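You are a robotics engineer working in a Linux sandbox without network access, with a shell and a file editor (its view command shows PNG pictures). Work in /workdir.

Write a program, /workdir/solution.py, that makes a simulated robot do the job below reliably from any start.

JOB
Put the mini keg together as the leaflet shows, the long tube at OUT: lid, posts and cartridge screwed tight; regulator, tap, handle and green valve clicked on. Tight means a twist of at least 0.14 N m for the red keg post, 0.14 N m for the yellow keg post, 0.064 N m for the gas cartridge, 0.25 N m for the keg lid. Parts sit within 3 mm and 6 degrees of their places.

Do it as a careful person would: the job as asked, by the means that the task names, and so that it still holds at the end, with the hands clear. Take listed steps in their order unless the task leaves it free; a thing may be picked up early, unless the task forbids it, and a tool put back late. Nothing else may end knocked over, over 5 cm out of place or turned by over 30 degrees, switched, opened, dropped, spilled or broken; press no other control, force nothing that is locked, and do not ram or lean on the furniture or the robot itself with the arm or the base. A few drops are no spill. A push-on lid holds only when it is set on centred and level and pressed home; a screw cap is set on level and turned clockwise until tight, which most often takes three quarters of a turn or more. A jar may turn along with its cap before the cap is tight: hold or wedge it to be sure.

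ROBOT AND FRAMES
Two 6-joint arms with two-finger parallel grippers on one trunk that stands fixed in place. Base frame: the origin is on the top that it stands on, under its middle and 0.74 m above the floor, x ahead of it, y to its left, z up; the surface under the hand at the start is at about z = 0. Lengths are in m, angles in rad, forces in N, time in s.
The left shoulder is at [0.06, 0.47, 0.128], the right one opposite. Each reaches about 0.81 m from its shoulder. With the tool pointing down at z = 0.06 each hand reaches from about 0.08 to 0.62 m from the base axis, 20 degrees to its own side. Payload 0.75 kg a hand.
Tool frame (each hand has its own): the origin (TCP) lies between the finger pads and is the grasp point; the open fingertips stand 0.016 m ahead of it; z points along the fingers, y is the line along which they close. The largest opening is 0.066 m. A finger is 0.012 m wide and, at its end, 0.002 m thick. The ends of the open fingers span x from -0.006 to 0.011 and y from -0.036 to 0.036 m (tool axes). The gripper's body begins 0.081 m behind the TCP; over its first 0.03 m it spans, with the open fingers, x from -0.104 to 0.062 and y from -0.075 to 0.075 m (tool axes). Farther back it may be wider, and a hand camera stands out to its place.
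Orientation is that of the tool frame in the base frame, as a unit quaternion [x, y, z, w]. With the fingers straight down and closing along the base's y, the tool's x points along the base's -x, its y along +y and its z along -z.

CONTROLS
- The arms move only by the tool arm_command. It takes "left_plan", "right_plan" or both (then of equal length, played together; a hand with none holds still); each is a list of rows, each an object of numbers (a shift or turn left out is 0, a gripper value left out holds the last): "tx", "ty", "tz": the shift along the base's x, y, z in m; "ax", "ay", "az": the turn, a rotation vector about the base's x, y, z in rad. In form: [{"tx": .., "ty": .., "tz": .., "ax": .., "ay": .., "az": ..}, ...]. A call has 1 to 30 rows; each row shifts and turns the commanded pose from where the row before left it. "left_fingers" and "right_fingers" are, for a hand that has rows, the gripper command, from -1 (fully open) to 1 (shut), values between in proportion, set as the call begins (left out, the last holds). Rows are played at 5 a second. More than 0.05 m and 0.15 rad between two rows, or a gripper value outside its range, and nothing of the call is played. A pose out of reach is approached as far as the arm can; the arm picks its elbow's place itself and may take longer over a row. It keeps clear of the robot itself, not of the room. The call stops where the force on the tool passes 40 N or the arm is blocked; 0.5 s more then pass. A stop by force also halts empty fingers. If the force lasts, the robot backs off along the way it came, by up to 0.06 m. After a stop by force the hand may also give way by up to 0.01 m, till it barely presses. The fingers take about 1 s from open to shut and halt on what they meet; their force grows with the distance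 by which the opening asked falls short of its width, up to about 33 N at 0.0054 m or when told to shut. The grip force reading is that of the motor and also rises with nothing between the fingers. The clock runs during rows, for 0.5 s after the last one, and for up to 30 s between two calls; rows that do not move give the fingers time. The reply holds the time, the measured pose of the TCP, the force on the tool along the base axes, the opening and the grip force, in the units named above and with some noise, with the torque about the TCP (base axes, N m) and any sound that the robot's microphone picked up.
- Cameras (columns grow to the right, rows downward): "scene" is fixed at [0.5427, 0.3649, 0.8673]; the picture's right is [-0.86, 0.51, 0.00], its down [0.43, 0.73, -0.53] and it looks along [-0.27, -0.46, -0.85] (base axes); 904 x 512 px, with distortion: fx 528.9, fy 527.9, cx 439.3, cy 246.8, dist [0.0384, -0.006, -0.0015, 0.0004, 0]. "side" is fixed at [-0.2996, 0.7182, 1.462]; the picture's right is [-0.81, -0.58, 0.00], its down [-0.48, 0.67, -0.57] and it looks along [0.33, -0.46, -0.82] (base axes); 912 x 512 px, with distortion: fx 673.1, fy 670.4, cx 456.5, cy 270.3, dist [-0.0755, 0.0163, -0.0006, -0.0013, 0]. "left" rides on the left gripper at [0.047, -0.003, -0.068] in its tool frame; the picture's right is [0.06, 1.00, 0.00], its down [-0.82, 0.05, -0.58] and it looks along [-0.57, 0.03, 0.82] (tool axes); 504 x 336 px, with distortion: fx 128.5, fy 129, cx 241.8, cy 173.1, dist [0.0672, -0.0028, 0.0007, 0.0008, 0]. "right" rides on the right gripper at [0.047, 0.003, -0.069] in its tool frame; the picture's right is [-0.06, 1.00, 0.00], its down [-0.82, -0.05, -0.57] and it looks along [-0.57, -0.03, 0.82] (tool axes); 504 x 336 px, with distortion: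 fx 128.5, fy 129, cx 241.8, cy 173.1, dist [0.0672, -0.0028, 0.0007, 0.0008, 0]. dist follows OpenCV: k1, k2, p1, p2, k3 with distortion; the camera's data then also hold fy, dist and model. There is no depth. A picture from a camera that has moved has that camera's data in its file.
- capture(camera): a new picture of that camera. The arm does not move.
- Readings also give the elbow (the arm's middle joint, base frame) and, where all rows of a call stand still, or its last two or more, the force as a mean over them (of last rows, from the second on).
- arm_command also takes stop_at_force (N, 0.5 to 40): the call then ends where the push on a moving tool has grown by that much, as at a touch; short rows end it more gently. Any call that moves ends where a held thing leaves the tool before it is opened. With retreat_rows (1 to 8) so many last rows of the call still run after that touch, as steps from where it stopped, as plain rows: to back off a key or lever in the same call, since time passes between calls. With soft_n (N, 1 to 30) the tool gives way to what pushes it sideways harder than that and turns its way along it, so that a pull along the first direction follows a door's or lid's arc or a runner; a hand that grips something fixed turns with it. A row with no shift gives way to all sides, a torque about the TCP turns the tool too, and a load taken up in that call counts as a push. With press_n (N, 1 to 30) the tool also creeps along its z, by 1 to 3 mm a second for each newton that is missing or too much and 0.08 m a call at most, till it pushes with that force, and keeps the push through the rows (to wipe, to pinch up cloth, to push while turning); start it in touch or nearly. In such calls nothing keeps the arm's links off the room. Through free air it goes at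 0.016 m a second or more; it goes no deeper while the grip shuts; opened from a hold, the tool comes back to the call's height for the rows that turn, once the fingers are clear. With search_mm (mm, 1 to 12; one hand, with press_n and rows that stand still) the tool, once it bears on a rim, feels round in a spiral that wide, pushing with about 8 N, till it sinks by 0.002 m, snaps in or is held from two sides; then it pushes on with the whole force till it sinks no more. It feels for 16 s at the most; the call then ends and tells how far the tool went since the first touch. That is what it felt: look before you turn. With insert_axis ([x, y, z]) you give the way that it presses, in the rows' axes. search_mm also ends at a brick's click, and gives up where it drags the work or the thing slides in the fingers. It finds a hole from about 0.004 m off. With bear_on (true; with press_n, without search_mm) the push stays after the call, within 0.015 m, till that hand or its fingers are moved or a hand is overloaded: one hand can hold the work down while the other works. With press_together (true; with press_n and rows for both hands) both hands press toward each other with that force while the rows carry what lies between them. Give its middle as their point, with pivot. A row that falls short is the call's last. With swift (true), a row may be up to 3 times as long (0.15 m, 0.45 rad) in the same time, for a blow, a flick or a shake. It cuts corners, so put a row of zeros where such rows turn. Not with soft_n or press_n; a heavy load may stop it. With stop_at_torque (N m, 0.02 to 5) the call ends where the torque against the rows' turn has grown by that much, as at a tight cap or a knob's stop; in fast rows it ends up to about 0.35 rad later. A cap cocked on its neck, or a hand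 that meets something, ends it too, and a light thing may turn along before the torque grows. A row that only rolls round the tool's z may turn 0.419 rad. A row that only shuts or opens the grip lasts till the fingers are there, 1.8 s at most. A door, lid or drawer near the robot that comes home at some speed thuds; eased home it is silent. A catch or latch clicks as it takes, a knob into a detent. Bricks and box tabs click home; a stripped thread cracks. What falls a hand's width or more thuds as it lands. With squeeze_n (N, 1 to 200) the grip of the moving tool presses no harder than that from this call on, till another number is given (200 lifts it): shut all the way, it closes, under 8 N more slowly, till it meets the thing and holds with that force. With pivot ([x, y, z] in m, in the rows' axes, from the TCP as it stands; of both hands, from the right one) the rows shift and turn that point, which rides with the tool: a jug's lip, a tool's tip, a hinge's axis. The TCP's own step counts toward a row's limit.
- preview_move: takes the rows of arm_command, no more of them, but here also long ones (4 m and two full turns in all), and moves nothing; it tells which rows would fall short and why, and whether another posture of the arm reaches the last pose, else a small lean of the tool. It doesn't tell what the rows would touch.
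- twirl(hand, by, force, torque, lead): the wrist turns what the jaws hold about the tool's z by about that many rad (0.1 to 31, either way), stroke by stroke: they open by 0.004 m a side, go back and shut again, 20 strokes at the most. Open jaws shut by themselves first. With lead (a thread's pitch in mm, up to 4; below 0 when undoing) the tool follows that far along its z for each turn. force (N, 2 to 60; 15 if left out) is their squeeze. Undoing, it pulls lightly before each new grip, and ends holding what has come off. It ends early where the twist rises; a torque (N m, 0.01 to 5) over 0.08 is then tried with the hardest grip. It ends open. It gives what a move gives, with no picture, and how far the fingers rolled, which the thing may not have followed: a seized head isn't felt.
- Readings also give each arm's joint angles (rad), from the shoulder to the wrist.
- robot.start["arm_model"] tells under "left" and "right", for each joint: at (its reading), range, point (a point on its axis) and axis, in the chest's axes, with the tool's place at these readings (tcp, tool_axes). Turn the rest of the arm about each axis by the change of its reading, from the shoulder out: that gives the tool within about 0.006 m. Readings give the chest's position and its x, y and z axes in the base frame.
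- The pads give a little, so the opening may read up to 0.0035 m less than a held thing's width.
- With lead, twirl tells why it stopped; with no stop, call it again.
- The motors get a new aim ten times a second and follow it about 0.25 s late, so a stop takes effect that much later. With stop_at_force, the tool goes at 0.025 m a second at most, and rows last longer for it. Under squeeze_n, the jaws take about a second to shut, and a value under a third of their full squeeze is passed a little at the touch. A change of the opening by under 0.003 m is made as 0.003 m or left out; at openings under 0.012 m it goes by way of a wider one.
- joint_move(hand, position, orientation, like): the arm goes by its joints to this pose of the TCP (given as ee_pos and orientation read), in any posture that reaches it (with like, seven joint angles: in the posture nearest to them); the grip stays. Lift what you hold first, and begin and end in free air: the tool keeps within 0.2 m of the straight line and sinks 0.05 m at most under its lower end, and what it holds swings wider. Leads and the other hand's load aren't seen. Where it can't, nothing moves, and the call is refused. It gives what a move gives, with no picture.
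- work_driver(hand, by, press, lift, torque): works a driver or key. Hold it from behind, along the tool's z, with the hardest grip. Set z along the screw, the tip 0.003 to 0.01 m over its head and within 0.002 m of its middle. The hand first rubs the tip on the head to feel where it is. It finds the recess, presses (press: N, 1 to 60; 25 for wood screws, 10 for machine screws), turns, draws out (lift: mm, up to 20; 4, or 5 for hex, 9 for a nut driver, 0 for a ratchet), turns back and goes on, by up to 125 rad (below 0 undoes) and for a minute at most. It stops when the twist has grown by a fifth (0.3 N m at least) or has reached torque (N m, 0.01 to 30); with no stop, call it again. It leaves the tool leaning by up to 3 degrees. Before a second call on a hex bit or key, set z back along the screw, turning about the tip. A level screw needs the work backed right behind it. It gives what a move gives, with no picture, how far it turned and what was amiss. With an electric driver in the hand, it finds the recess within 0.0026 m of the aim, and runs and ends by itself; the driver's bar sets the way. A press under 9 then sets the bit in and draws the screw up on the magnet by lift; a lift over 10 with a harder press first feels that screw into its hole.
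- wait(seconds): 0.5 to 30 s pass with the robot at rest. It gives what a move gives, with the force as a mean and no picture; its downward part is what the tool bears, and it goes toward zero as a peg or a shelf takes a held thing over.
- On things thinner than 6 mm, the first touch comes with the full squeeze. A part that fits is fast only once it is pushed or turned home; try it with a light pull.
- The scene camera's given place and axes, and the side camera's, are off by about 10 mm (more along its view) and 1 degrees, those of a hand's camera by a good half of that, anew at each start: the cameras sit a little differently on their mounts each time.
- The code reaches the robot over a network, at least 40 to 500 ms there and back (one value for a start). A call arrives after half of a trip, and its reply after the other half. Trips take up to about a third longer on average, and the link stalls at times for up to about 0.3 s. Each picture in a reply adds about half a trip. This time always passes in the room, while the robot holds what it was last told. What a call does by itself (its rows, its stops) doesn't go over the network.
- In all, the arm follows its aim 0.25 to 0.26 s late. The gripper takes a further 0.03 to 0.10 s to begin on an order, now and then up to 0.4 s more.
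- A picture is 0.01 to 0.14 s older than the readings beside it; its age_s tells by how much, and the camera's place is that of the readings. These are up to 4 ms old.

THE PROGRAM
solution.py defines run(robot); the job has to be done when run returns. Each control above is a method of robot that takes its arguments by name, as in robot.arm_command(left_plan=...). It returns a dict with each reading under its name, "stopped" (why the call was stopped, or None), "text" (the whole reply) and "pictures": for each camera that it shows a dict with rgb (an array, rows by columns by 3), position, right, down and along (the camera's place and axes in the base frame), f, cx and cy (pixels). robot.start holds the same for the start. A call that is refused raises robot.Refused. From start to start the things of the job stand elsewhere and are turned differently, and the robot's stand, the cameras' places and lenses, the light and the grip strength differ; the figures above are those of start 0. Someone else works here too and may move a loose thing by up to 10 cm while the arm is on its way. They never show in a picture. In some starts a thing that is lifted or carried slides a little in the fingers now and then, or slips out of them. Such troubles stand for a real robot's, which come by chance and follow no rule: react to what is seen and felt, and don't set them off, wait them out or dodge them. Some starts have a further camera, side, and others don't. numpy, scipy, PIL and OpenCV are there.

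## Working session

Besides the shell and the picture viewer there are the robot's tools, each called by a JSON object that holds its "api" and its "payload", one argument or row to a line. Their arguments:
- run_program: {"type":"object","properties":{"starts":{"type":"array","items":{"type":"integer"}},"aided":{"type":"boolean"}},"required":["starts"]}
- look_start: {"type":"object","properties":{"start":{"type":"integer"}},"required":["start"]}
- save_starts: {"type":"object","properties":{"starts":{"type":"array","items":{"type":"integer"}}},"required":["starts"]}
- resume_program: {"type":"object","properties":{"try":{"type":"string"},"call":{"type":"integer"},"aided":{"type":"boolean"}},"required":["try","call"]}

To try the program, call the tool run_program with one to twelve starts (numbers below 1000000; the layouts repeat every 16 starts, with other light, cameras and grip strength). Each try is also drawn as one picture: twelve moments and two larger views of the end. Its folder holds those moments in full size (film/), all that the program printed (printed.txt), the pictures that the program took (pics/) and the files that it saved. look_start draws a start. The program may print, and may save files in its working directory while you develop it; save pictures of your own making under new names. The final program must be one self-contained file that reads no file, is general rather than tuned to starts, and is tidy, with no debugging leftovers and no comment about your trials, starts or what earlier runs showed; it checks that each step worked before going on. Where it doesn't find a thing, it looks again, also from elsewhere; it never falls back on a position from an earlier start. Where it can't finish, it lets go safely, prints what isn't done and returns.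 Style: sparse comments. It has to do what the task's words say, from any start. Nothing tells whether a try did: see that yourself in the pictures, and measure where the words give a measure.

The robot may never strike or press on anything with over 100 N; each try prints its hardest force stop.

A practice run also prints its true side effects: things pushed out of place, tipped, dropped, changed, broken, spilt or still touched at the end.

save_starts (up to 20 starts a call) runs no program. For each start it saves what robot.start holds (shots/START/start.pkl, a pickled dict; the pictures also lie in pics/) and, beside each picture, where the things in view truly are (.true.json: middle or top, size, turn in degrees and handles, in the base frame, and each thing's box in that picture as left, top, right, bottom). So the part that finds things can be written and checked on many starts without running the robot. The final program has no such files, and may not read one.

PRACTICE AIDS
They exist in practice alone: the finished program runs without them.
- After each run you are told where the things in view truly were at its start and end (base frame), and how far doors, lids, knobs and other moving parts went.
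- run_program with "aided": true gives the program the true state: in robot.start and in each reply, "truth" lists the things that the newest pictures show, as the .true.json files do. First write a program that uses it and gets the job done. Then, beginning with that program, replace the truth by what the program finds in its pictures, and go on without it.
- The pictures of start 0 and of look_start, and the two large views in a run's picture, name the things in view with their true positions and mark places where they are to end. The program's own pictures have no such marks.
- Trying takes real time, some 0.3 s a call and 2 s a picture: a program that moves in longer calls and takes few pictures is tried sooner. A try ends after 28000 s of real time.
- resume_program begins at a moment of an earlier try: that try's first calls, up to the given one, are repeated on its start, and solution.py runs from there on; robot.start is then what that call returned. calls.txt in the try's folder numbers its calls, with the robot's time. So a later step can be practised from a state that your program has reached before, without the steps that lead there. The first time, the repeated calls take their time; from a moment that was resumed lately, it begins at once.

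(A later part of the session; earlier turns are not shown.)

```bash
cd /workdir; ls; wc -l src/*.py; cat solution.py; cat dev/wrap.py; cat dev/lib.py; cat dev/log.sh
```

```text
dev
pics
runs
shots
solution.py
src
start0
tmp
   116 src/00_geometry.py
   291 src/10_vision.py
   117 src/20_hand.py
   159 src/30_kinds.py
   332 src/40_arm.py
   109 src/50_find.py
   228 src/55_parts.py
   130 src/60_survey.py
   134 src/65_scene.py
   181 src/70_plan.py
   137 src/80_handle.py
   269 src/85_steps.py
    23 src/90_run.py
  2226 total
import sys; sys.path.insert(0,'/workdir/dev')
from wrap import *
@guarded
def run(robot):
    S=resumed(robot,glob.glob('/workdir/runs/039_start53/state2.pkl')[0]); B=S['B']; w=B.world; w.snaps=0
    step=STEPS[2]; p=B.loose(VALVE)[0]; arm=B.take(p,step); B.hover(arm,step)
    for ahead,across,sm,f in ((0,1.5,3,8),(1.5,0,3,8),(-1.5,0,3,5),(0,0,3,5),(0,-1,2,20)):
        home,foot=B.aim(arm),arm.grip[:3,3]; side=unit(home[:3,1]*[1,1,0])
        H=frame(p=(np.cross(UP,side)*ahead+side*across)*MM)@home
        arm.settle(shift(z=step.mouth+.003)@H,foot,.3*MM,1.5*MM)
        arm.slide(shift(z=step.mouth)@H,step=.003,rest=2); arm.look(); say_truth(VALVE); note('before',off(arm,home),arm.read('wrist_force'))
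        t0=w.reading['clock']
        r=w.call('arm_command',**{arm.side+'_plan':[{}]*3},press_n=f,search_mm=sm,insert_axis=[0,0,-1])
        note('SEARCH',ahead,across,r['clock']-t0,r['stopped'],said(w)); note('after',off(arm,home),arm.read('wrist_force')); arm.look(); say_truth(VALVE)
        w.call('wait',seconds=1); note('wait',off(arm,home),arm.read('wrist_force'))
        if w.snaps: break
        w.call('arm_command',**{arm.side+'_plan':[{'tz':.005}]*4+[{}]*2}); note('up20',off(arm,home),arm.read('wrist_force'))
        arm.fix_aim(); B.hover(arm,step)
    arm.aim=arm.nominal(arm.q); B.let_go(arm); arm.look(); say_truth(VALVE)
"""dev entry: the real run() with logging, truth lines and a state saved after each step"""
import sys; sys.path.insert(0,'/workdir/dev')
import lib
from lib import *
Thing.__str__=lambda p:(lambda t:'err '+str(np.round((p.middle-t['centre'])*1e3).astype(int).tolist())+f' tilt {t["tilt"]:.0f}' if t else '')(truth_of(p.kind,p.middle))
_complete=Bench.complete; _init=Bench.__init__; _recover=Bench.recover; _sits=Bench.sits
def save(B,k): dump(dict(w=B.world,B=B,n=ROBOT[0].n,k=k),f'state{k}.pkl'); note('SAVED',k,'t',float(B.world.reading['clock']))
def complete(B,step):
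    _complete(B,step)
    if step.thread: say_truth(step.kind,carry(B.keg.pose,step.seat[:3,3]))
    save(B,STEPS.index(step)+1)
def init(B,w): _init(B,w); save(B,0)
def sits(B,part,step,pictures):
    r=_sits(B,part,step,pictures); say_truth(step.kind,carry(B.keg.pose,step.seat[:3,3])); return r
Bench.complete=complete; Bench.__init__=init; Bench.sits=sits
@guarded
def whole(robot): lib.run(robot)
def rest_of(path,last=13):
    @guarded
    def run(robot):
        S=resumed(robot,glob.glob('/workdir/runs/'+path)[0]); B=S['B']; B.__class__=Bench
        try:
            for step in STEPS[S.get('k',12):last]: B.complete(step)
        except Trouble as e: print('Stopped',e)
        clear_away(B.world,B)
    return run
"""loads the concatenated sources as this module's namespace, plus drawing helpers"""
import os
os.environ.setdefault('OPENBLAS_NUM_THREADS','1')
import glob, pickle, json, time, sys
for _f in sorted(glob.glob('/workdir/src/*.py')): exec(compile(open(_f).read(),_f,'exec'))
np.set_printoptions(precision=4, suppress=True, linewidth=170)
def montage(ims,cols,out='/workdir/tmp/a.png'):
    h=max(i.shape[0] for i in ims); w=max(i.shape[1] for i in ims)
    M=np.zeros((h*((len(ims)+cols-1)//cols),w*cols,3),np.uint8)
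    for k,i in enumerate(ims): M[k//cols*h:k//cols*h+i.shape[0],k%cols*w:k%cols*w+i.shape[1]]=i
    cv2.imwrite(out,M[...,::-1])
def draw(p,uvs=(),size=400,box=None,text='',gamma=1,pad=8,rgb=None):
    """box: (x0,y0,x1,y1), 'auto' (round the first point set) or None (whole)"""
    rgb=p.rgb if rgb is None else rgb
    if isinstance(box,str):
        if len(uvs[0]): lo,hi=uvs[0].min(0),uvs[0].max(0); r=(hi-lo).max()/2+pad; c=(lo+hi)/2; box=np.r_[c-r,c+r]
        else: box=None
    if box is None: box=(0,0,rgb.shape[1],rgb.shape[0])
    s=size/(box[2]-box[0]); A=np.array([[s,0,-box[0]*s],[0,s,-box[1]*s]],float)
    im=cv2.warpAffine(rgb,A,(size,int((box[3]-box[1])*s+.5)),flags=cv2.INTER_CUBIC)
    if gamma!=1: im=(255*(im/255.)**gamma).astype(np.uint8)
    for uv,col in zip(uvs,[(0,255,0),(255,0,255),(0,255,255),(0,0,255),(255,255,0)]*9):
        for u in np.reshape(uv,(-1,2)): cv2.circle(im,tuple(np.round(np.clip((u-box[:2])*s,-999,9999)*16).astype(int)),13,col,-1,cv2.LINE_AA,4)
    if text: cv2.putText(im,text,(3,13),0,.45,(0,0,0),3); cv2.putText(im,text,(3,13),0,.45,(255,255,255),1)
    return im
def oldpic(f):
    d=pickle.load(open(f[:-4]+'.pkl','rb')); d['rgb']=cv2.imread(f)[...,::-1].copy(); p=Picture(d); p.state=d['state']; p.truth=d['truth']; return p
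class Tape:
    """records every reply for replay"""
    def __init__(s,robot):
        s.robot=robot; s.start=robot.start; s.Refused=robot.Refused; s.n=0; s.f=open('tape.pkl','wb'); pickle.dump(('start',{},robot.start),s.f); s.t0=time.time()
    def __getattr__(s,name):
        if name.startswith('__'): raise AttributeError(name)
        def call(**k):
            s.n+=1
            try: r=getattr(s.robot,name)(**k)
            except s.Refused as e:
                print('REFUSED',name,e); pickle.dump((name,k,{'refused':str(e)}),s.f); raise
            lean=dict(r); lean['pictures']={c:{**p,'rgb':cv2.imencode('.png',p['rgb'])[1]} for c,p in (r.get('pictures') or {}).items()}
            pickle.dump((name,k,lean),s.f); s.f.flush(); s.last=r
            if r.get('truth'): s.truth=r['truth']
            if r.get('stopped'): print('  [stop]',s.n,name,r['stopped'])
            return r
        return call
def tape(run):
    f=open(f'{run}/tape.pkl','rb'); out=[]
    while True:
        try: out.append(pickle.load(f))
        except Exception: return out
def unpack(r):
    r=dict(r); r['pictures']={c:{**p,'rgb':cv2.imdecode(p['rgb'],1)} for c,p in r['pictures'].items()}; return r
class Replay:
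    class Refused(Exception): pass
    def __init__(s,run,n=0): s.T=tape(run); s.start=s.T[0][2]; s.n=n
    def __getattr__(s,name):
        if name.startswith('__'): raise AttributeError(name)
        def call(**k):
            s.n+=1; n,_,r=s.T[s.n]
            assert n==name,(s.n,n,name)
            if 'refused' in r: raise s.Refused(r['refused'])
            if r.get('truth'): s.truth=r['truth']
            return unpack(r)
        return call
class _P(pickle.Pickler):
    def persistent_id(s,o):
        if isinstance(o,(Tape,Replay)): return 'robot'
        if isinstance(o,Kind):
            for k,v in globals().items():
                if v is o: return k
    def reducer_override(s,o):
        if isinstance(o,Picture):
            d={k:v for k,v in o.__dict__.items() if k not in('cache','rgb','free')}
            return _pic,(cv2.imencode('.png',o.rgb)[1],cv2.imencode('.png',o.free)[1]),d
        return NotImplemented
def _pic(rgb,free):
    p=Picture.__new__(Picture); p.rgb=cv2.imdecode(rgb,1); p.free=cv2.imdecode(free,0); return p
def dump(o,name): _P(open(name,'wb')).dump(o)
def undump(name,robot=None):
    class U(pickle.Unpickler):
        def persistent_load(s,k): return robot if k=='robot' else globals()[k]
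    return U(open(name,'rb')).load()
def truths(start):
    out={}
    for f in glob.glob(f'/workdir/shots/{start%16}/pics/*.true.json'):
        for t in json.load(open(f))['things']: out[t['name'],tuple(t['centre'])]=t
    return list(out.values())
def start_no(): return int(os.getcwd().split('start')[-1].split('_')[0])

NAMES={'lid gasket':GASKET,'keg lid':LID,'relief valve':VALVE,'short dip tube':SHORT_TUBE,'long dip tube':LONG_TUBE,'poppet valve':POPPET,'red keg post':RED_POST,'yellow keg post':YELLOW_POST,'gas regulator':REGULATOR,'tap coupler':TAP,'tap handle':HANDLE,'gas cartridge':CARTRIDGE,'tube block':TUBE_BLOCK,'cartridge block':CARTRIDGE_BLOCK,'valve block':VALVE_BLOCK}

# ---- debugging hooks
SHOWN=[0]; ROBOT=[None]
def note(*words):
    out=[]
    for x in words:
        if isinstance(x,np.ndarray) and x.ndim: out.append('['+' '.join(f'{v:.1f}' for v in x.ravel())+']')
        elif isinstance(x,(float,np.floating,np.ndarray)): out.append(f'{float(x):.2f}')
        else: out.append(str(x))
    open('log.txt','a').write(f'{getattr(ROBOT[0],"n",0):4} '+' '.join(out)+'\n')
def shown(name,picture,*fits):
    os.makedirs('my',exist_ok=True); SHOWN[0]+=1
    uvs=[picture.project(edge_points(picture,k.bodies,T,spacing=4)[0]) for k,T in fits]
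    k,T=fits[0]; u=picture.project(carry(T,k.skin if hasattr(k,'skin') else KEG.bodies[0].corners())); lo,hi=u.min(0),u.max(0); r=max((hi-lo).max()/2+14,32); c=(lo+hi)/2; box=np.r_[c-r,c+r]
    n=getattr(ROBOT[0],"n",0)
    im=np.hstack([draw(picture,(),300,box,f'{n} {name}'),draw(picture,uvs,300,box)])
    cv2.imwrite(f'my/{n:04}_{name}.png',im[...,::-1])
def truth_of(kind,near=None):
    tr=[t for t in getattr(ROBOT[0],'truth',[]) if NAMES.get(t['name']) is kind or (kind is KEG and t['name']=='mini keg')]
    if near is not None: tr.sort(key=lambda t:norm(near-t['centre']))
    return tr[0] if tr else None
def say_truth(kind,near=None):
    t=truth_of(kind,near); k=truth_of(KEG)
    if t and k:
        rel=turn(Z,-k['yaw']*DEG)@(np.array(t['centre'])-[*k['centre'][:2],0])
        note('TRUTH',kind.name,rel*1e3,'yaw',t['yaw'],'tilt',t['tilt'],'keg',np.array(k['centre'])*1e3,k['yaw'],k['tilt'],{a:b for a,b in t.items() if a not in('name','centre','size','yaw','tilt','box','foot_top_z')} or '')
    else: note('TRUTH none',kind.name,t)
Solid.bore=-1.
def guarded(f):
    def run(robot):
        robot=ROBOT[0]=Tape(robot)
        try: f(robot)
        except Exception as e:
            import traceback; note(traceback.format_exc()[-900:]); print('EXC',repr(e)[:150])
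    return run
def resumed(robot,path):
    S=undump(path,robot); w=S['w']; w.reading=robot.start; w.robot=robot; robot.n=S['n']; return S
def said(w): return [l for l in w.reading['text'].split('\n') if not l.startswith(('left','right','clock','chest'))]
def true_pose(p):
    t=truth_of(p.kind,p.middle); return frame(p=np.r_[np.array(t['centre'])[:2]-p.middle[:2],0])@p.pose
def best_plan(w,keg,p,seat,lift=0,rise=0.02,arms=None):
    low=carry(p.pose,p.kind.skin)[:,2].min(); p.pose=shift(z=-low+(.004 if any(len(t.kind.holes) and t.distance(p.pose[:3,3]+UP*.005)<0 for t in w.things) else 0))@p.pose
    yc=np.where(HEADINGS==0,0,0 if p.kind.round else 3.)
    plan=min([Plan(a,pick_costs(a,p),place_costs(a,p.kind,keg.pose@seat@shift(z=lift),rise,[p]),p.kind,yc) for a in arms or w.arms],key=lambda p:p.cost)
    note('====',p.kind.name,plan.arm.side,'cost',plan.cost,'lean',plan.lean/DEG,'depth',plan.depth*1e3,'at',plan.point*1e3,'yaw',plan.yaw/DEG,'low',low*1e3)
    assert np.isfinite(plan.cost); return plan
def fetch(B,p,plan,seat,height):
    arm=plan.arm; park(B.world.other(arm))
    for k in range(4):
        try:
            B.pick(p,plan); return B.hover(plan,seat,height)
        except Stopped as e:
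            assert 'left the tool' in str(e)
            note('LOST'); arm.load=None; arm.set_fingers(plan.opening); arm.look(); say_truth(p.kind,p.middle); p.pose=true_pose(p)
def rel(B,arm,seat):
    D=inverse(B.keg.pose@seat)@arm.pose@arm.grip; return np.r_[D[:3,3]*1e3,rotvec(bend(UP,D[:3,2]))[:2]/DEG]
def get_plan(B,p,seat,lift=0,rise=0.02):
    w=B.world; keg=B.keg; yc=np.where(HEADINGS==0,0,0 if p.kind.round else 3.)
    places={a:place_costs(a,p.kind,keg.pose@seat@shift(z=lift),rise,[p]) for a in w.arms}
    for k in range(2):
        picks={a:pick_costs(a,p) for a in w.arms}
        plan=cheapest(best_transfer(a,p.kind,picks[a],places[a],yc) for a in w.arms)
        note('====',p.kind.name,plan.arm.side,'cost',plan.cost,'lean',plan.lean/DEG,'depth',plan.depth*1e3,'at',plan.point*1e3,'yaw',plan.yaw/DEG)
        if plan.cost<7 or k: break
        cost,first,M=way_round(w,p,picks,places,yc); note('relay',cost,first.cost,first.arm.side,first.lean/DEG,M[:3,3]*1e3)
        if cost+2>plan.cost: break
        arm=first.arm; park(w.other(arm)); B.pick(p,first)
        goal=M@inverse(arm.grip); arm.travel(arm.solve(shift(z=.025)@goal),1); arm.slide(goal,step=.005,rest=2)
        p.pose=arm.pose@arm.grip; arm.set_fingers(first.opening); arm.load=None; arm.slide(arm.pose@shift(z=-BACK_OFF),rest=2)
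    assert np.isfinite(plan.cost); return plan
Kind.holes=np.zeros((0,3)); Kind.holds=()
def upgrade(B):
    B.__class__=Bench
    for a in B.world.arms: a.plan=None
    return B
def off(arm,home): 
    D=inverse(home@arm.grip)@arm.pose@arm.grip; return np.r_[home[:3,:3]@arm.grip[:3,:3]@D[:3,3]*1e3,rotvec(bend(UP,D[:3,2]))[:2]/DEG]
#!/bin/bash
cat /workdir/runs/$1*/log.txt | sed 's/keg \[[^]]*\] -[0-9.]* 0 *$//; s/\.0\b//g; s/\.00\b//g' | cut -c1-${2:-600}
```

```bash
cd /workdir; cat src/00_geometry.py src/10_vision.py src/20_hand.py src/30_kinds.py
```

```text
"""Puts the mini keg together with two arms, guided by their hand cameras."""
import functools
import itertools

import cv2
import numpy as np

MM = 1e-3
DEG = np.pi / 180
UP = np.array([0., 0., 1.])
X, Y, Z = range(3)


class Trouble(Exception):
    """A step didn't work out."""


# ---------------------------------------------------------------- geometry

def norm(v):
    return np.linalg.norm(v, axis=-1)


def unit(v):
    return np.asarray(v, float) / (norm(v)[..., None] + 1e-12)


def wrap(angle):
    return (angle + np.pi) % (2 * np.pi) - np.pi


def turn(axis, angle):
    R = np.zeros(np.shape(angle) + (3, 3))
    i, j = (axis + 1) % 3, (axis + 2) % 3
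    R[..., axis, axis] = 1
    R[..., i, i] = R[..., j, j] = np.cos(angle)
    R[..., j, i] = np.sin(angle)
    R[..., i, j] = -np.sin(angle)
    return R


def rotation(vector):
    return cv2.Rodrigues(np.array(vector, float))[0]


def rotvec(R):
    sine = np.array([R[2, 1] - R[1, 2], R[0, 2] - R[2, 0], R[1, 0] - R[0, 1]]) / 2
    cosine = (np.trace(R) - 1) / 2
    if cosine < -0.9:
        return cv2.Rodrigues(np.array(R))[0].ravel()
    return unit(sine) * np.arctan2(norm(sine), cosine)


def angle_between(a, b):
    return np.arctan2(norm(np.cross(a, b)), np.sum(np.multiply(a, b), -1))


def frame(R=np.eye(3), p=(0., 0., 0.)):
    T = np.zeros(np.broadcast_shapes(np.shape(R)[:-2], np.shape(p)[:-1]) + (4, 4))
    T[..., :3, :3], T[..., :3, 3], T[..., 3, 3] = R, p, 1
    return T


def shift(x=0., y=0., z=0.):
    return frame(p=np.stack(np.broadcast_arrays(x, y, z), -1))


def spin(angle):
    return frame(turn(Z, angle))


def inverse(T):
    R = np.swapaxes(T[..., :3, :3], -1, -2)
    return frame(R, -(R @ T[..., :3, 3:])[..., 0])


def carry(T, points):
    """Points (n x 3, or a single one) taken through one frame or a stack of frames."""
    if np.ndim(points) == 1:
        return T[..., :3, :3] @ np.asarray(points, float) + T[..., :3, 3]
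    offset = T[:3, 3] if T.ndim == 2 else T[..., None, :3, 3]
    return points @ np.swapaxes(T[..., :3, :3], -1, -2) + offset


def nudged(T, step, about):
    """T shifted by step[:3] and turned by step[3:] about a point, all in the outer axes."""
    R = rotation(step[3:])
    return frame(R, about + step[:3] - R @ about) @ T


def difference(A, B, about):
    """The step for which nudged(A, step, about) is B."""
    D = B @ inverse(A)
    return np.r_[carry(D, about) - about, rotvec(D[:3, :3])]


def ring(radius, count, z=0.):
    a = np.arange(count) * 2 * np.pi / count
    return np.stack([radius * np.cos(a), radius * np.sin(a), np.full(count, z)], 1)


def grid(*axes):
    return np.stack(np.meshgrid(*axes, indexing='ij'), -1).reshape(-1, len(axes))


def span(reach, step):
    return np.arange(-round(reach / step), round(reach / step) + 1) * step


def ramp(value, zero, one):
    return np.clip((value - zero) / (one - zero), 0, 1)


def bend(a, b):
    """The least rotation that takes direction a to direction b."""
    return rotation(unit(np.cross(a, b)) * angle_between(a, b))
# ---------------------------------------------------------------- pictures and edge models

class Picture:
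    def __init__(self, data):
        self.rgb = data['rgb']
        self.size = np.array(self.rgb.shape[1::-1])
        self.focal = np.array([data['f'], data.get('fy', data['f'])])
        self.centre = np.array([data['cx'], data['cy']])
        self.dist = data.get('dist', np.zeros(5))
        u, _, v = np.linalg.svd(np.array([data['right'], data['down'], data['along']]).T)
        self.pose = frame(u @ v, data['position'])
        self.free = np.ones(self.rgb.shape[:2], np.uint8)

    @property
    def eye(self):
        return self.pose[:3, 3]

    def pixels(self, Q):
        z = np.maximum(Q[..., 2], 1e-4)
        x, y = np.clip(Q[..., 0] / z, -2.6, 2.6), np.clip(Q[..., 1] / z, -2.6, 2.6)
        k1, k2, p1, p2, k3 = self.dist
        r = x * x + y * y
        u = x * k + 2 * p1 * x * y + p2 * (r + 2 * x * x)
        v = y * k + 2 * p2 * x * y + p1 * (r + 2 * y * y)
        return np.stack([u, v], -1) * self.focal + self.centre

    def project(self, P):
        return self.pixels((P - self.eye) @ self.pose[:3, :3])

    def rays(self, uv):
        Q = np.ones(np.shape(uv)[:-1] + (3,))
        Q[..., :2] = (uv - self.centre) / self.focal
        for _ in range(20):
            Q[..., :2] += 0.7 * (uv - self.pixels(Q)) / self.focal
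        return unit(Q @ self.pose[:3, :3].T)

    def on_level(self, uv, z):
        d = self.rays(uv)
        return self.eye + d * ((z - self.eye[2]) / np.minimum(d[..., 2], -1e-3))[..., None]

    def shows(self, uv):
        inside = ((uv > 3) & (uv < self.size - 4)).all(-1)
        return inside & (sample(self.free, uv, cv2.INTER_NEAREST) > 0)

    @functools.lru_cache(8)
    def gradient(self):
        """Slopes of brightness and colour, along u and along v."""
        r, g, b = cv2.split(cv2.GaussianBlur(self.rgb.astype(np.float32), (0, 0), 0.6))
        F = cv2.merge([(r + g + b) / 120, (r - b) / 40, (2 * g - r - b) / 60])
        return cv2.Scharr(F, -1, 1, 0) / 32, cv2.Scharr(F, -1, 0, 1) / 32

    @functools.lru_cache(24)
    def tint(self):
        """Per pixel: log brightness, redness and yellowness, each against the table's wood."""
        r, g, b = cv2.split(np.log(cv2.GaussianBlur(self.rgb.astype(np.float32), (0, 0), 0.5) + 12))
        image = cv2.merge([(r + g + b) / 3, r - g, g - b])
        uv = self.project(grid(np.arange(0.05, 0.6, 0.01), np.arange(-0.6, 0.33, 0.01), [0]))
        wood = sample(image, uv[self.shows(uv)])
        wood = wood[wood[:, 1] + wood[:, 2] > 0.3]
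        return image - np.float32(np.median(wood, 0) if len(wood) > 50 else [4.9, 0.28, 0.4])

    def slope(self, uv, normal, sign=0):
        """Strength of an edge across normal; with sign, only of one that brightens that way."""
        du, dv = (sample(g, uv) for g in self.gradient())
        across = du * normal[..., :1] + dv * normal[..., 1:]
        along = du * normal[..., 1:] - dv * normal[..., :1]
        strength = np.maximum(norm(across) - 0.7 * norm(along), 0)
        return strength * (sign * across[..., 0] >= 0)


def sample(image, uv, mode=cv2.INTER_LINEAR):
    flat = np.asarray(uv, np.float32).reshape(-1, 2)
    count = len(flat)
    flat = np.resize(flat, (count // 512 + 1, 512, 2))
    out = cv2.remap(image, flat, None, mode, borderMode=cv2.BORDER_REPLICATE)
    return out.reshape((-1,) + image.shape[2:])[:count].reshape(np.shape(uv)[:-1] + image.shape[2:])


class Lathe:
    """A body of revolution. Its profile (r, z in mm) runs up the outside and down any bore.

    The rims listed in soft only show against the background."""

    def __init__(self, profile, colour=None, place=np.eye(4), soft=()):
        self.v = np.array(profile, float) * MM
        self.place, self.colour, self.soft = place, colour, soft
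        self.d = np.diff(self.v, axis=0)
        self.n = unit(self.d[:, ::-1] * [1, -1])
        self.middle = carry(place, [0, 0, self.v[:, 1].mean()])

    def outline(self, eye, step):
        """Points, with their tangents, on the rims and contours that face the eye."""
        c = carry(inverse(self.place), eye)
        rho, phi = np.hypot(c[0], c[1]), np.arctan2(c[1], c[0])
        limit = (self.n * self.v[:-1]).sum(1) - self.n[:, 1] * c[2]
        points, tangents = [np.zeros((0, 3))], [np.zeros((0, 3))]
        for i in np.flatnonzero(self.v[:, 0]):
            way = ring(1, int(np.clip(2 * np.pi * self.v[i, 0] / step, 8, 120)))
            a, b = max(i - 1, 0), min(i, len(self.n) - 1)
            fa, fb = (self.n[k, 0] * (way @ c) > limit[k] for k in (a, b))
            convex = self.n[a, 0] * self.n[b, 1] >= self.n[a, 1] * self.n[b, 0]
            way = way[(fa ^ fb) & convex if i in self.soft else fa | fb if convex else fa & fb]
            points.append(way * self.v[i, 0] + UP * self.v[i, 1])
            tangents.append(way[:, [1, 0, 2]] * [-1, 1, 0])
        for i in range(len(self.n)):
            count = int(norm(self.d[i]) / step + 0.3)
            if not count or abs(limit[i]) >= self.n[i, 0] * rho:
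                continue
            rz = self.v[i] + self.d[i] * (np.arange(count)[:, None] + 0.5) / count
            for a in phi + np.array([1, -1]) * np.arccos(limit[i] / (self.n[i, 0] * rho)):
                plane = np.array([[np.cos(a), np.sin(a), 0], UP])
                points.append(rz @ plane)
                tangents.append(np.tile(unit(self.d[i]) @ plane, (count, 1)))
        return carry(self.place, np.vstack(points)), np.vstack(tangents) @ self.place[:3, :3].T

    def surface(self, step):
        """Evenly spread points of the outer faces, with their normals."""
        points, normals = [], []
        for v, d, n in zip(self.v, self.d, self.n):
            count = int(norm(d) / step) + 1 if n[0] > -0.1 else 0
            for r, z in v + d * (np.arange(count)[:, None] + 0.5) / max(count, 1):
                way = ring(1, int(2 * np.pi * r * norm(d) / count / step ** 2) + 2)
                points.append(way * r + UP * z)
                normals.append(way * n[0] + UP * n[1])
        return carry(self.place, np.vstack(points)), np.vstack(normals) @ self.place[:3, :3].T

    def corners(self, count=12):
        return carry(self.place, np.vstack([ring(r, count, z) for r, z in self.v if r > 0]))

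    def hit(self, eye, rays):
        """How far each ray gets before it meets the body."""
        c, d = carry(inverse(self.place), eye), rays @ self.place[:3, :3]
        (r0, z0), (dr, dz) = self.v[:-1].T, self.d.T
        flat = np.abs(dz) < 1e-7
        k = np.where(flat, 0, dr / np.where(flat, 1, dz))
        dd, cd, cc = (d[:, :2] ** 2).sum(1)[:, None], (d[:, :2] @ c[:2])[:, None], c[:2] @ c[:2]
        e, g = r0 + k * (c[2] - z0), k * d[:, 2:]
        with np.errstate(all='ignore'):
            t = (z0 - c[2]) / d[:, 2:]
            u = (np.sqrt(cc + 2 * t * cd + t * t * dd) - r0) / dr
            best = np.where(flat & (t > 0) & (u >= 0) & (u <= 1), t, np.inf)
            A, B = dd - g * g, cd - e * g
            root = np.sqrt(B * B - A * (cc - e * e))
            for t in ((-B - root) / A, (-B + root) / A):
                u = (c[2] + t * d[:, 2:] - z0) / dz
                best = np.where(~flat & (t > 0) & (u >= 0) & (u <= 1) & (t < best), t, best)
        return best.min(1)


class Lines:
    """Straight edges between corners (mm); they hide nothing."""

    def __init__(self, corners, closed=True):
        self.v = np.array(list(corners) + list(corners[:1] if closed else []), float) * MM
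        self.middle = self.v.mean(0)

    def outline(self, eye, step):
        points, tangents = [], []
        for a, b in zip(self.v, self.v[1:]):
            count = int(np.clip(norm(b - a) / step, 2, 40))
            points.append(a + (b - a) * np.arange(1, count + 1)[:, None] / (count + 1))
            tangents.append(np.tile(unit(b - a), (count, 1)))
        return np.vstack(points), np.vstack(tangents)

    def hit(self, eye, rays):
        return np.full(len(rays), np.inf)


class Block:
    """A box that stands on z = 0 (sizes in mm); the edges of its top are what shows."""

    def __init__(self, x, y, z):
        self.low, self.high = np.array([-x / 2, -y / 2, 0]) * MM, np.array([x / 2, y / 2, z]) * MM
        top = rectangle(0, 0, z, x / 2, y / 2)
        self.middle, self.outline = top.middle, top.outline

    def hit(self, eye, rays):
        with np.errstate(all='ignore'):
            a, b = (self.low - eye) / rays, (self.high - eye) / rays
        near, far = np.minimum(a, b).max(1), np.maximum(a, b).min(1)
        return np.where((near < far) & (near > 0), near, np.inf)


def rectangle(x, y, z, half_x, half_y):
    return Lines([(x + a * half_x, y + b * half_y, z) for a, b in ((-1, -1), (1, -1), (1, 1), (-1, 1))])


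def hidden(eye, points, blockers):
    """Which points lie behind one of the (bodies, pose) pairs."""
    out = np.zeros(len(points), bool)
    for bodies, T in blockers:
        back = inverse(T)
        origin = carry(back, eye)
        way = carry(back, points) - origin
        for body in bodies:
            out |= body.hit(origin, unit(way)) < norm(way) - 0.6 * MM
    return out


def edge_points(picture, bodies, T, blockers=(), spacing=2.5):
    """The edges of bodies at pose T that the picture can show: points and tangents."""
    eye = carry(inverse(T), picture.eye)
    found = [b.outline(eye, spacing * max(norm(eye - b.middle), 0.03) / picture.focal[0])
             for b in bodies]
    P = carry(T, np.vstack([p for p, _ in found]))
    t = np.vstack([t for _, t in found]) @ T[:3, :3].T
    keep = picture.shows(picture.project(P))
    P, t = P[keep], t[keep]
    keep = ~hidden(picture.eye, P, [(bodies, T), *blockers])
    return P[keep], t[keep]


def edge_normals(picture, P, t):
    uv = picture.project(P)
    way = unit(picture.project(P + 1e-4 * t) - uv)
    return uv, way[..., ::-1] * [-1, 1]


def nearest_edges(picture, uv, normal, reach, sign=0):
    """For each point, the offset in pixels to the likeliest edge along its normal, and its strength."""
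    s = span(reach + 0.5, 0.5)
    g = picture.slope(uv[:, None] + s[:, None] * normal[:, None], normal[:, None], sign)
    left, mid, right = g[:, :-2], g[:, 1:-1], g[:, 2:]
    peaks = np.where((mid >= left) & (mid > right), mid, 0)
    k = (np.sqrt(peaks) * np.exp(-(s[1:-1] / reach) ** 2)).argmax(1)
    at = np.arange(len(k)), k
    bend = np.minimum(left[at] - 2 * mid[at] + right[at], -1e-9)
    return s[k + 1] + 0.5 * np.clip(0.5 * (left[at] - right[at]) / bend, -0.5, 0.5), peaks[at]


class Match:
    """Model edges set against those of one picture, as a linear problem in the model's pose."""

    def __init__(self, picture, P, t, about, reach, sign=0):
        self.uv, normal = edge_normals(picture, P, t)
        self.offset, strength = nearest_edges(picture, self.uv, normal, reach, sign)
        self.trust = np.clip(strength / 0.2, 0, 1) ** 2
        self.reach = reach
        pull = np.stack([((picture.project(P + 1e-5 * e) - self.uv) * normal).sum(1) / 1e-5
                         for e in np.eye(3)], 1)
        self.J = np.hstack([pull, np.cross(P - about, pull)])

    def equations(self, step, slack):
        """Normal equations; slack is how far the camera may be off its place (m, rad)."""
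        miss = self.offset - self.J @ step
        weight = self.trust / (1 + (miss / (0.3 * self.reach)) ** 2)
        H, b = self.J.T @ (self.J * weight[:, None]), self.J.T @ (weight * self.offset)
        ease = np.linalg.inv(np.eye(6) + H * np.repeat(slack, 3) ** 2)
        return ease @ H, ease @ b

    def support(self, step):
        return self.trust * np.exp(-((self.offset - self.J @ step) / 0.8) ** 2)


class Fit:
    """A pose fitted to edges in one or more pictures.

    edges(picture, T) gives the model's edge points; doubt (6 deviations along axes) is how far
    the pose may stray from T while it turns about the model's point pivot."""
< truncated lines 377-386 >
...step = difference(self.pose, T, about), np.zeros(6)
            for _ in range(5):
                self.H, b = (sum(e) for e in zip(*(m.equations(step, slack) for m in matches)))
                step = np.linalg.solve(self.H + prior, b + prior @ home)
            self.pose = nudged(self.pose, step, about)
        self.about = carry(self.pose, pivot)
        self.alone = nudged(self.pose, np.linalg.solve(self.H + prior / 100, b - self.H @ step),
                            self.about)
        self.spread = np.sqrt(np.diag(np.linalg.inv(self.H + prior)))
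        support = np.concatenate([m.support(step) for m in matches])
        self.count = len(support)
        self.score = support.sum() / (self.count + 5)


def likeliest(pictures, edges, T, moves, count=3, sign=0):
    """Of the poses moves @ T, those that bring the most edges onto edges in the pictures."""
    score = np.zeros(len(moves))
    for picture in pictures:
        P, t = edges(picture, T)
        uv, normal = edge_normals(picture, carry(moves, P), t @ np.swapaxes(moves[:, :3, :3], 1, 2))
        score += (np.minimum(picture.slope(uv, normal, sign), 0.3) * picture.shows(uv)).sum(1)
    return moves[np.argsort(-score)[:count]] @ T
# ---------------------------------------------------------------- the robot's shape

UPPER_ARM, FOREARM, HAND = np.array([0.05955, 0., 0.3]), 0.3, 0.1997
TOOL = np.array([[0., 0., 1.], [0., 1., 0.], [-1., 0., 0.]])
JOINT_LOW = np.array([-1.2, -1.3, 0.42, -2.9, 0.28, -2.93])
JOINT_HIGH = np.array([1.2, 1.1, 2.75, 2.9, 2.05, 2.93])
WIDE = 0.066
TIP = np.array([3., 0., 16.]) * MM

# One finger in tool axes (mm), y counted from its own tip: edges in sight, then cross-sections
# (z, least and most x, least and most y).
FINGER_EDGES = [((-1.28, 0.21, 16.), (7.23, 0.22, 16.), 5),
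                ((8.24, 1.46, 16.34), (18.85, 25., -37.54), 14),
                ((-26.39, 6.92, -52.23), (-1.53, 0.2, 16.01), 16),
                ((18.35, 7.22, -52.42), (10.09, 6.05, -43.53), 4),
                ((-19.58, 8.04, -72.), (-19.17, 7.86, -60.), 4)]
FINGER_CUTS = np.array([(16, -3, 9.3, 0.2, 2), (10, -4, 9.3, 0.8, 4.6), (-37.5, -21, 19, 5.4, 25), (-43, -23, 24.5, 6, 27),
                        (-52, -27, 24.5, 7, 28), (-58, -24, 22, 7.5, 28), (-81, -20, 18.5, 8, 28)])
# Balls (x, y, z, radius in mm) that cover the rail, the motor and both camera housings.
BODY_BALLS = np.array(
    [(0, y, -95, 18) for y in range(-60, 61, 20)] + [(0, 0, z, 36) for z in (-125, -160, -195)]
    + [(50, 0, -76, 15), (46, 0, -94, 13), (28, 0, -104, 14), (-45, 0, -135, 20)]
    + [(x, y, z, 18) for x, z in ((-74, -102), (-92, -104), (-92, -128)) for y in (-10, 10)]) * MM


def finger_corners(heights):
    z = np.array(heights, float)
    x0, x1, y0, y1 = (np.interp(-z, -FINGER_CUTS[:, 0], c) for c in FINGER_CUTS.T[1:])
    return np.vstack([np.stack([x, y, z], 1) for x in (x0, (x0 + x1) / 2, x1) for y in (y0, y1)]) * MM


def both_fingers(points, opening):
    one = points + [0, opening / 2, 0]
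    return np.vstack([one, one * [1, -1, 1]])


def hand_balls(opening):
    points = both_fingers(finger_corners((16, 10, 2, -8, -20, -37, -52, -70)), opening)
    return np.vstack([np.c_[points, np.zeros(len(points))], BODY_BALLS])


def finger_edges(opening):
    P = np.vstack([np.linspace(a, b, n + 2)[1:-1] for a, b, n in FINGER_EDGES]) * MM
    t = np.vstack([np.tile(unit(np.subtract(b, a)), (n, 1)) for a, b, n in FINGER_EDGES])
    return both_fingers(P, opening), np.vstack([t, t * [-1, 1, -1]])


def mask_fingers(picture, tool, opening):
    picture.free[:] = 1
    for heights in (np.linspace(16, -52, 18), np.linspace(-37, -72, 12)):
        for points in np.split(both_fingers(finger_corners(heights), opening), 2):
            uv = picture.project(carry(tool, points)).round().astype(np.int32)
            cv2.fillConvexPoly(picture.free, cv2.convexHull(uv), 0)
    picture.free = cv2.erode(picture.free, np.ones((5, 5), np.uint8))


def find_mount(picture, mount, opening):
    """Where the camera truly sits on the hand, from where it sees the fingers."""
    P, t = finger_edges(opening)

    def edges(picture, T):
        keep = picture.shows(picture.project(carry(T, P)))
        return carry(T, P[keep]), t[keep] @ T[:3, :3].T

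    picture.pose = mount
    steps = grid(span(12, 2), span(12, 2), span(20, 2)) * MM @ mount[:3, :3].T
    fits = [Fit([picture], edges, T, TIP, np.repeat([5 * MM, 0.015], 3), (6, 4, 3, 2, 1.5), sign=-1)
            for T in likeliest([picture], edges, np.eye(4), frame(p=steps), sign=-1)]
    best = max(fits, key=lambda fit: fit.score)
    return inverse(best.pose) @ mount, best.score


def chain(q):
    """Tool frame, elbow and wrist, seen from the shoulder."""
    upper = turn(Z, q[..., 0]) @ turn(Y, q[..., 1])
    fore = upper @ turn(Y, q[..., 2] - np.pi / 2)
    hand = fore @ turn(X, q[..., 3]) @ turn(Y, q[..., 4]) @ turn(X, q[..., 5])
    elbow = upper @ UPPER_ARM
    wrist = elbow + fore[..., 0] * FOREARM
    return frame(hand @ TOOL, wrist + hand[..., 0] * HAND), elbow, wrist


def unchain(T):
    """Joint angles for tool frames seen from the shoulder; nan where out of reach."""
    w = T[..., :3, 3] - T[..., :3, 2] * HAND
    upper, bend, d = norm(UPPER_ARM), np.arctan2(UPPER_ARM[0], UPPER_ARM[2]), norm(w)
    with np.errstate(invalid='ignore'):
        lift = np.arccos((upper ** 2 + d * d - FOREARM ** 2) / (2 * upper * d))
        fold = np.arccos((upper ** 2 + FOREARM ** 2 - d * d) / (2 * upper * FOREARM))
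    waist = np.arctan2(w[..., 1], w[..., 0])
    shoulder = np.arctan2(norm(w[..., :2]), w[..., 2]) - lift - bend
    elbow = np.pi - fold + bend
    fore = turn(Z, waist) @ turn(Y, shoulder + elbow - np.pi / 2)
    M = np.swapaxes(fore, -1, -2) @ T[..., :3, :3] @ TOOL.T
    return np.stack([waist, shoulder, elbow, np.arctan2(M[..., 1, 0], -M[..., 2, 0]),
                     np.arccos(np.clip(M[..., 0, 0], -1, 1)),
                     np.arctan2(M[..., 0, 1], M[..., 0, 2])], -1)


def jacobian(q, point=np.zeros(3)):
    """How a point of the tool shifts, and how the tool turns, with each joint."""
    T, *moved = chain(q + np.vstack([np.zeros(6), 1e-5 * np.eye(6)]))[0]
    return np.array([difference(T, M, carry(T, point)) for M in moved]).T / 1e-5


def weight_moments(q):
    """The arm's own weight as a moment on the shoulder and on the elbow (N m)."""
    T, elbow, wrist = chain(q)
    out = turn(Z, q[..., 0])[..., 0]
    e, w, z = ((v * out).sum(-1) for v in (elbow, wrist, T[..., :3, 2]))
    on_elbow = 14.4 * (w - e) + 0.67 * z
    return np.stack([on_elbow + 25.2 * e, on_elbow], -1)


def tool_frame(point, heading, tilt=0.):
    """The tool at a point with its camera's side facing heading; tilt leans the hand that way."""
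    return frame(turn(Z, heading) @ turn(Y, tilt) @ np.diag([1., -1., -1.]), point)
# ---------------------------------------------------------------- the things of the job

class Solid:
    """A box, or a cylinder along its z, that the arms keep clear of."""

    def __init__(self, place, half, round=False, bore=-1.):
        self.place, self.half, self.round, self.bore = place, np.array(half), round, bore

    def distance(self, points, T=np.eye(4)):
        P = np.abs(carry(inverse(T @ self.place), points))
        a, b, c = (P[..., k] - self.half[k] for k in range(3))
        if self.round:
            radius = np.hypot(P[..., 0], P[..., 1])
            a, b = radius - self.half[0], self.bore - radius
        outside = np.sqrt(sum(np.maximum(d, 0) ** 2 for d in (a, b, c)))
        return outside + np.minimum(np.maximum(np.maximum(a, b), c), 0)


def drum(radius, z0, z1, place=np.eye(4)):
    half = np.array([radius, radius, (z1 - z0) / 2]) * MM
    return Solid(place @ shift(z=(z0 + z1) / 2 * MM), half, round=True)


def box(low, high, place=np.eye(4)):
    low, high = np.array(low) * MM, np.array(high) * MM
    return Solid(place @ frame(p=(low + high) / 2), (high - low) / 2)


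def rod(start, end, radius, colour, soft=()):
    length = norm(np.subtract(end, start))
    return Lathe([(0, 0), (radius, 0), (radius, length), (0, length)], colour,
                 frame(bend(UP, np.subtract(end, start)), np.array(start) * MM), soft)


def filling(body):
    """Cylinders that fill the outside of a turned body."""
    return [drum(max(a[0], b[0]), a[1], b[1], body.place)
            for a, b in zip(body.v / MM, body.v[1:] / MM) if b[1] > a[1]]


class Kind:
    """The shape of a thing: bodies give its edges, solids its bulk."""

    def __init__(self, name, bodies, solids, middle=(0, 0, 0), rests=(np.eye(4),)):
        self.name, self.bodies, self.solids, self.rests = name, bodies, solids, rests
        self.middle, self.holes, self.holds = np.array(middle) * MM, np.zeros((0, 3)), ()


class Part(Kind):
    """A part, upright on z = 0 as it is to sit.

    lies: (tilt, roll in degrees, likelihood) of the ways it rests;
    grips: (height, width, the hand's shift along its y), in mm."""

    def __init__(self, name, bodies, lies, grips, squeeze=200.):
        self.squeeze, self.odds = squeeze, [odds for _, _, odds in lies]
        self.skin = np.vstack([body.corners() for body in bodies])
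        self.height = self.skin[:, 2].max()
        self.grips = np.array(grips) * MM
        turns = [turn(Y, tilt * DEG) @ turn(Z, roll * DEG) for tilt, roll, _ in lies]
        axis_middle = UP * self.height / 2
        rests = [frame(R, -(R @ axis_middle) * [1, 1, 0] - UP * (self.skin @ R[2]).min()) for R in turns]
        super().__init__(name, bodies, sum(map(filling, bodies), []), axis_middle / MM, rests)
        step = np.sqrt(self.height * np.ptp(self.skin[:, 0])) / 4.5
        self.coats = [(body.colour, *body.surface(step / (1 + (body.colour == 'steel'))))
                      for body in bodies]
        self.round = all(np.array_equal(body.place, np.eye(4)) for body in bodies)
        self.stands = self.height < 4 * norm(self.skin[self.skin[:, 2] < MM]).max()


class Thing:
    def __init__(self, kind, pose):
        self.kind, self.pose = kind, pose

    @property
    def middle(self):
        return carry(self.pose, self.kind.middle)

    def distance(self, points):
        return np.min([s.distance(points, self.pose) for s in self.kind.solids], axis=0)


def obstacle(name, *solids):
    return Thing(Kind(name, [], solids), np.eye(4))


def tube(name, length):
    profile = [(0, 0), (3.8, 0), (3.8, length - 2), (7, length - 2), (7, length), (3, length), (3, length - 1)]
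    shaft, flange = Lathe(profile[:3], 'mirror', soft=(2,)), Lathe(profile[2:], 'steel', soft=(0, 4))
    return Part(name, [shaft, flange], [(0, 0, 1), (90 - 183 / length, 0, 0.8)], [(length - 1, 14, 0), (length - 17, 7.6, 0)])


def post(name, colour):
    profile = [(0, 13), (8.2, 13), (8.2, 0), (12.9, 0), (12.9, 14.2), (8.7, 14.2), (8.7, 32.8), (3, 32.8),
               (3, 20)]
    return Part(name, [Lathe(profile, colour, soft=(1, 8))], [(90, 0, 1), (0, 0, 1), (180, 0, 0.8)],
                [(9, 25.8, 0), (25, 17.4, 0)])


def coupler(colour):
    return Lathe([(0, 17), (9.4, 17), (9.4, 0), (15, 0), (15, 17.5), (12.5, 17.5), (12.5, 31), (0, 31)],
                 colour, soft=(1,))


def block(name, x, y, z, holes, floor, holds):
    rims = [Lines(ring(r, 8, z) + [along, 0, 0]) for along, r in holes]
    kind = Kind(name, [Block(x, y, z), *rims], [box((-x / 2, -y / 2, 0), (x / 2, y / 2, z))], (0, 0, z))
    kind.holes, kind.holds = np.array([(along, 0, floor) for along, _ in holes]) * MM, holds
    return kind


DECK, PORT_X, PORT_TOP, NECK_TOP, LID_TOP = 114., 58., 124., 126., 132.
LABEL = np.array([47.5, -34., DECK])
PORT = [(7, DECK), (7, PORT_TOP), (4.7, PORT_TOP), (4.7, 90)]
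KEG = Kind('keg', [
    Lathe([(0, 0), (87.6, 0), (87.6, 12), (86, 12), (86, 109.6), (82.2, DECK), (18.2, DECK),
           (18.2, NECK_TOP), (16.2, NECK_TOP), (16.2, 60)], soft=(2, 3, 9)),
    *(Lathe(PORT, place=shift(side * PORT_X * MM), soft=(3,)) for side in (-1, 1)),
    *(rectangle(*LABEL * [side, 1, 1], 12.2, 7) for side in (-1, 1))],
    [drum(88, 0, 14), drum(86, 0, DECK), drum(18, 0, NECK_TOP),
     *(drum(7, 0, PORT_TOP, shift(side * PORT_X * MM)) for side in (-1, 1))], (0, 0, DECK))
KEG_BULK = Lathe([(0, 0), (90, 0), (90, DECK), (0, DECK)])

LEAN = frame(turn(Y, 30 * DEG))
LEAFLET = Kind('leaflet', [Lines(carry(LEAN, np.array(
    [(0, -210, 310), (0, -210, 0), (0, 210, 0), (0, 210, 310)])), closed=False)],
    [box((0, -212, 0), (120, 212, 315), LEAN)])

GASKET = Part('gasket', [Lathe([(20.2, 0), (27, 0), (27, 6), (20.2, 6), (20.2, 0)], 'orange', soft=(4,))],
              [(0, 0, 1)], [(4.5, 7.6, 23.2), (4.5, 7.6, -23.2)], 15.)
GASKET.solids[0].bore = 20.2 * MM
LID = Part('lid', [Lathe([(19.5, 0), (26.8, 0), (26.8, 14)], 'mirror', soft=(2,)),
                   Lathe([(26.8, 14), (5, 14), (5, 8)], 'steel', soft=(2,))],
           [(0, 0, 1)], [(9, 53.6, 0)])
VALVE = Part('green valve', [Lathe([(0, 0), (4.6, 0), (4.6, 6), (8.7, 6), (8.7, 20.8), (7.5, 22), (0, 22)],
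                                   'green', soft=(4, 5))], [(90, 0, 1), (0, 0, 0.8), (180, 0, 0.8)], [(16, 17.4, 0)])
SHORT_TUBE, LONG_TUBE = tube('short tube', 36), tube('long tube', 106)
POPPET = Part('poppet', [Lathe([(0, 0), (2.7, 0), (2.7, 6), (5, 6), (5, 17)], 'mirror', soft=(2, 4)),
                         Lathe([(5, 17), (5, 19), (3, 22), (3, 25), (0, 25)], 'steel', soft=(0, 2))],
              [(0, 0, 1), (90, 0, 0.8)], [(15, 10, 0)])
RED_POST, YELLOW_POST = post('red post', 'red'), post('yellow post', 'yellow')
REGULATOR = Part('regulator', [
    coupler('steel'), Lathe([(9.6, 31), (9.6, 40), (4.8, 40), (4.8, 32), (0, 32)], 'steel', soft=(3,)),
    rod((0, -12, 34), (0, -22, 34), 13.2, 'black')], [(98.5, -7, 1), (98.5, 187, 1), (0, 0, 0.9)], [(11, 30, 0), (26, 25, 0), (27, 34.5, -4.75), (27, 34.5, 4.75)])
TAP = Part('tap', [
    coupler('black'), rod((0, 0, 31), (0, 0, 41), 2.8, 'steel', (1,)),
    rod((0, -12, 24), (0, -35.5, 24), 2.7, 'steel', (1, 2)), rod((0, -35.5, 24), (0, -47, 11.5), 2.7, 'steel', (1,))],
    [(98, 14, 1), (98, 166, 1), (0, 0, 0.9)], [(11, 30, 0), (26, 25, 0)])
HANDLE = Part('handle', [Lathe([(0, 9), (4, 9), (4, 0), (9.6, 0), (9.6, 10), (12, 44), (9, 50), (0, 50)],
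                               'brown', soft=(1,))], [(87, 0, 1), (0, 0, 0.9)], [(40, 23.6, 0)])
CARTRIDGE = Part('cartridge', [Lathe([(0, 0), (4, 0), (4, 8), (8.9, 18.3), (8.9, 56), (4.8, 64), (0, 64)],
                                     'gold', soft=(2, 3, 4))], [(90, 0, 1)], [(36, 17.8, 0), (50, 17.8, 0)])
BLOCKS = [block('tube block', 150, 60, 22, [(-54, 4.5), (-18, 4.5), (18, 3.2), (54, 3.2)], 4,
                (SHORT_TUBE, LONG_TUBE)),
          block('cartridge block', 50, 50, 30, [(0, 9.5)], 4, (CARTRIDGE,)),
          block('valve block', 44, 44, 16, [(0, 5)], 10, (VALVE,))]
TUBE_BLOCK, CARTRIDGE_BLOCK, VALVE_BLOCK = BLOCKS
PARTS = [GASKET, LID, VALVE, SHORT_TUBE, LONG_TUBE, POPPET, POPPET, RED_POST, YELLOW_POST, REGULATOR, TAP,
         HANDLE, CARTRIDGE]
```

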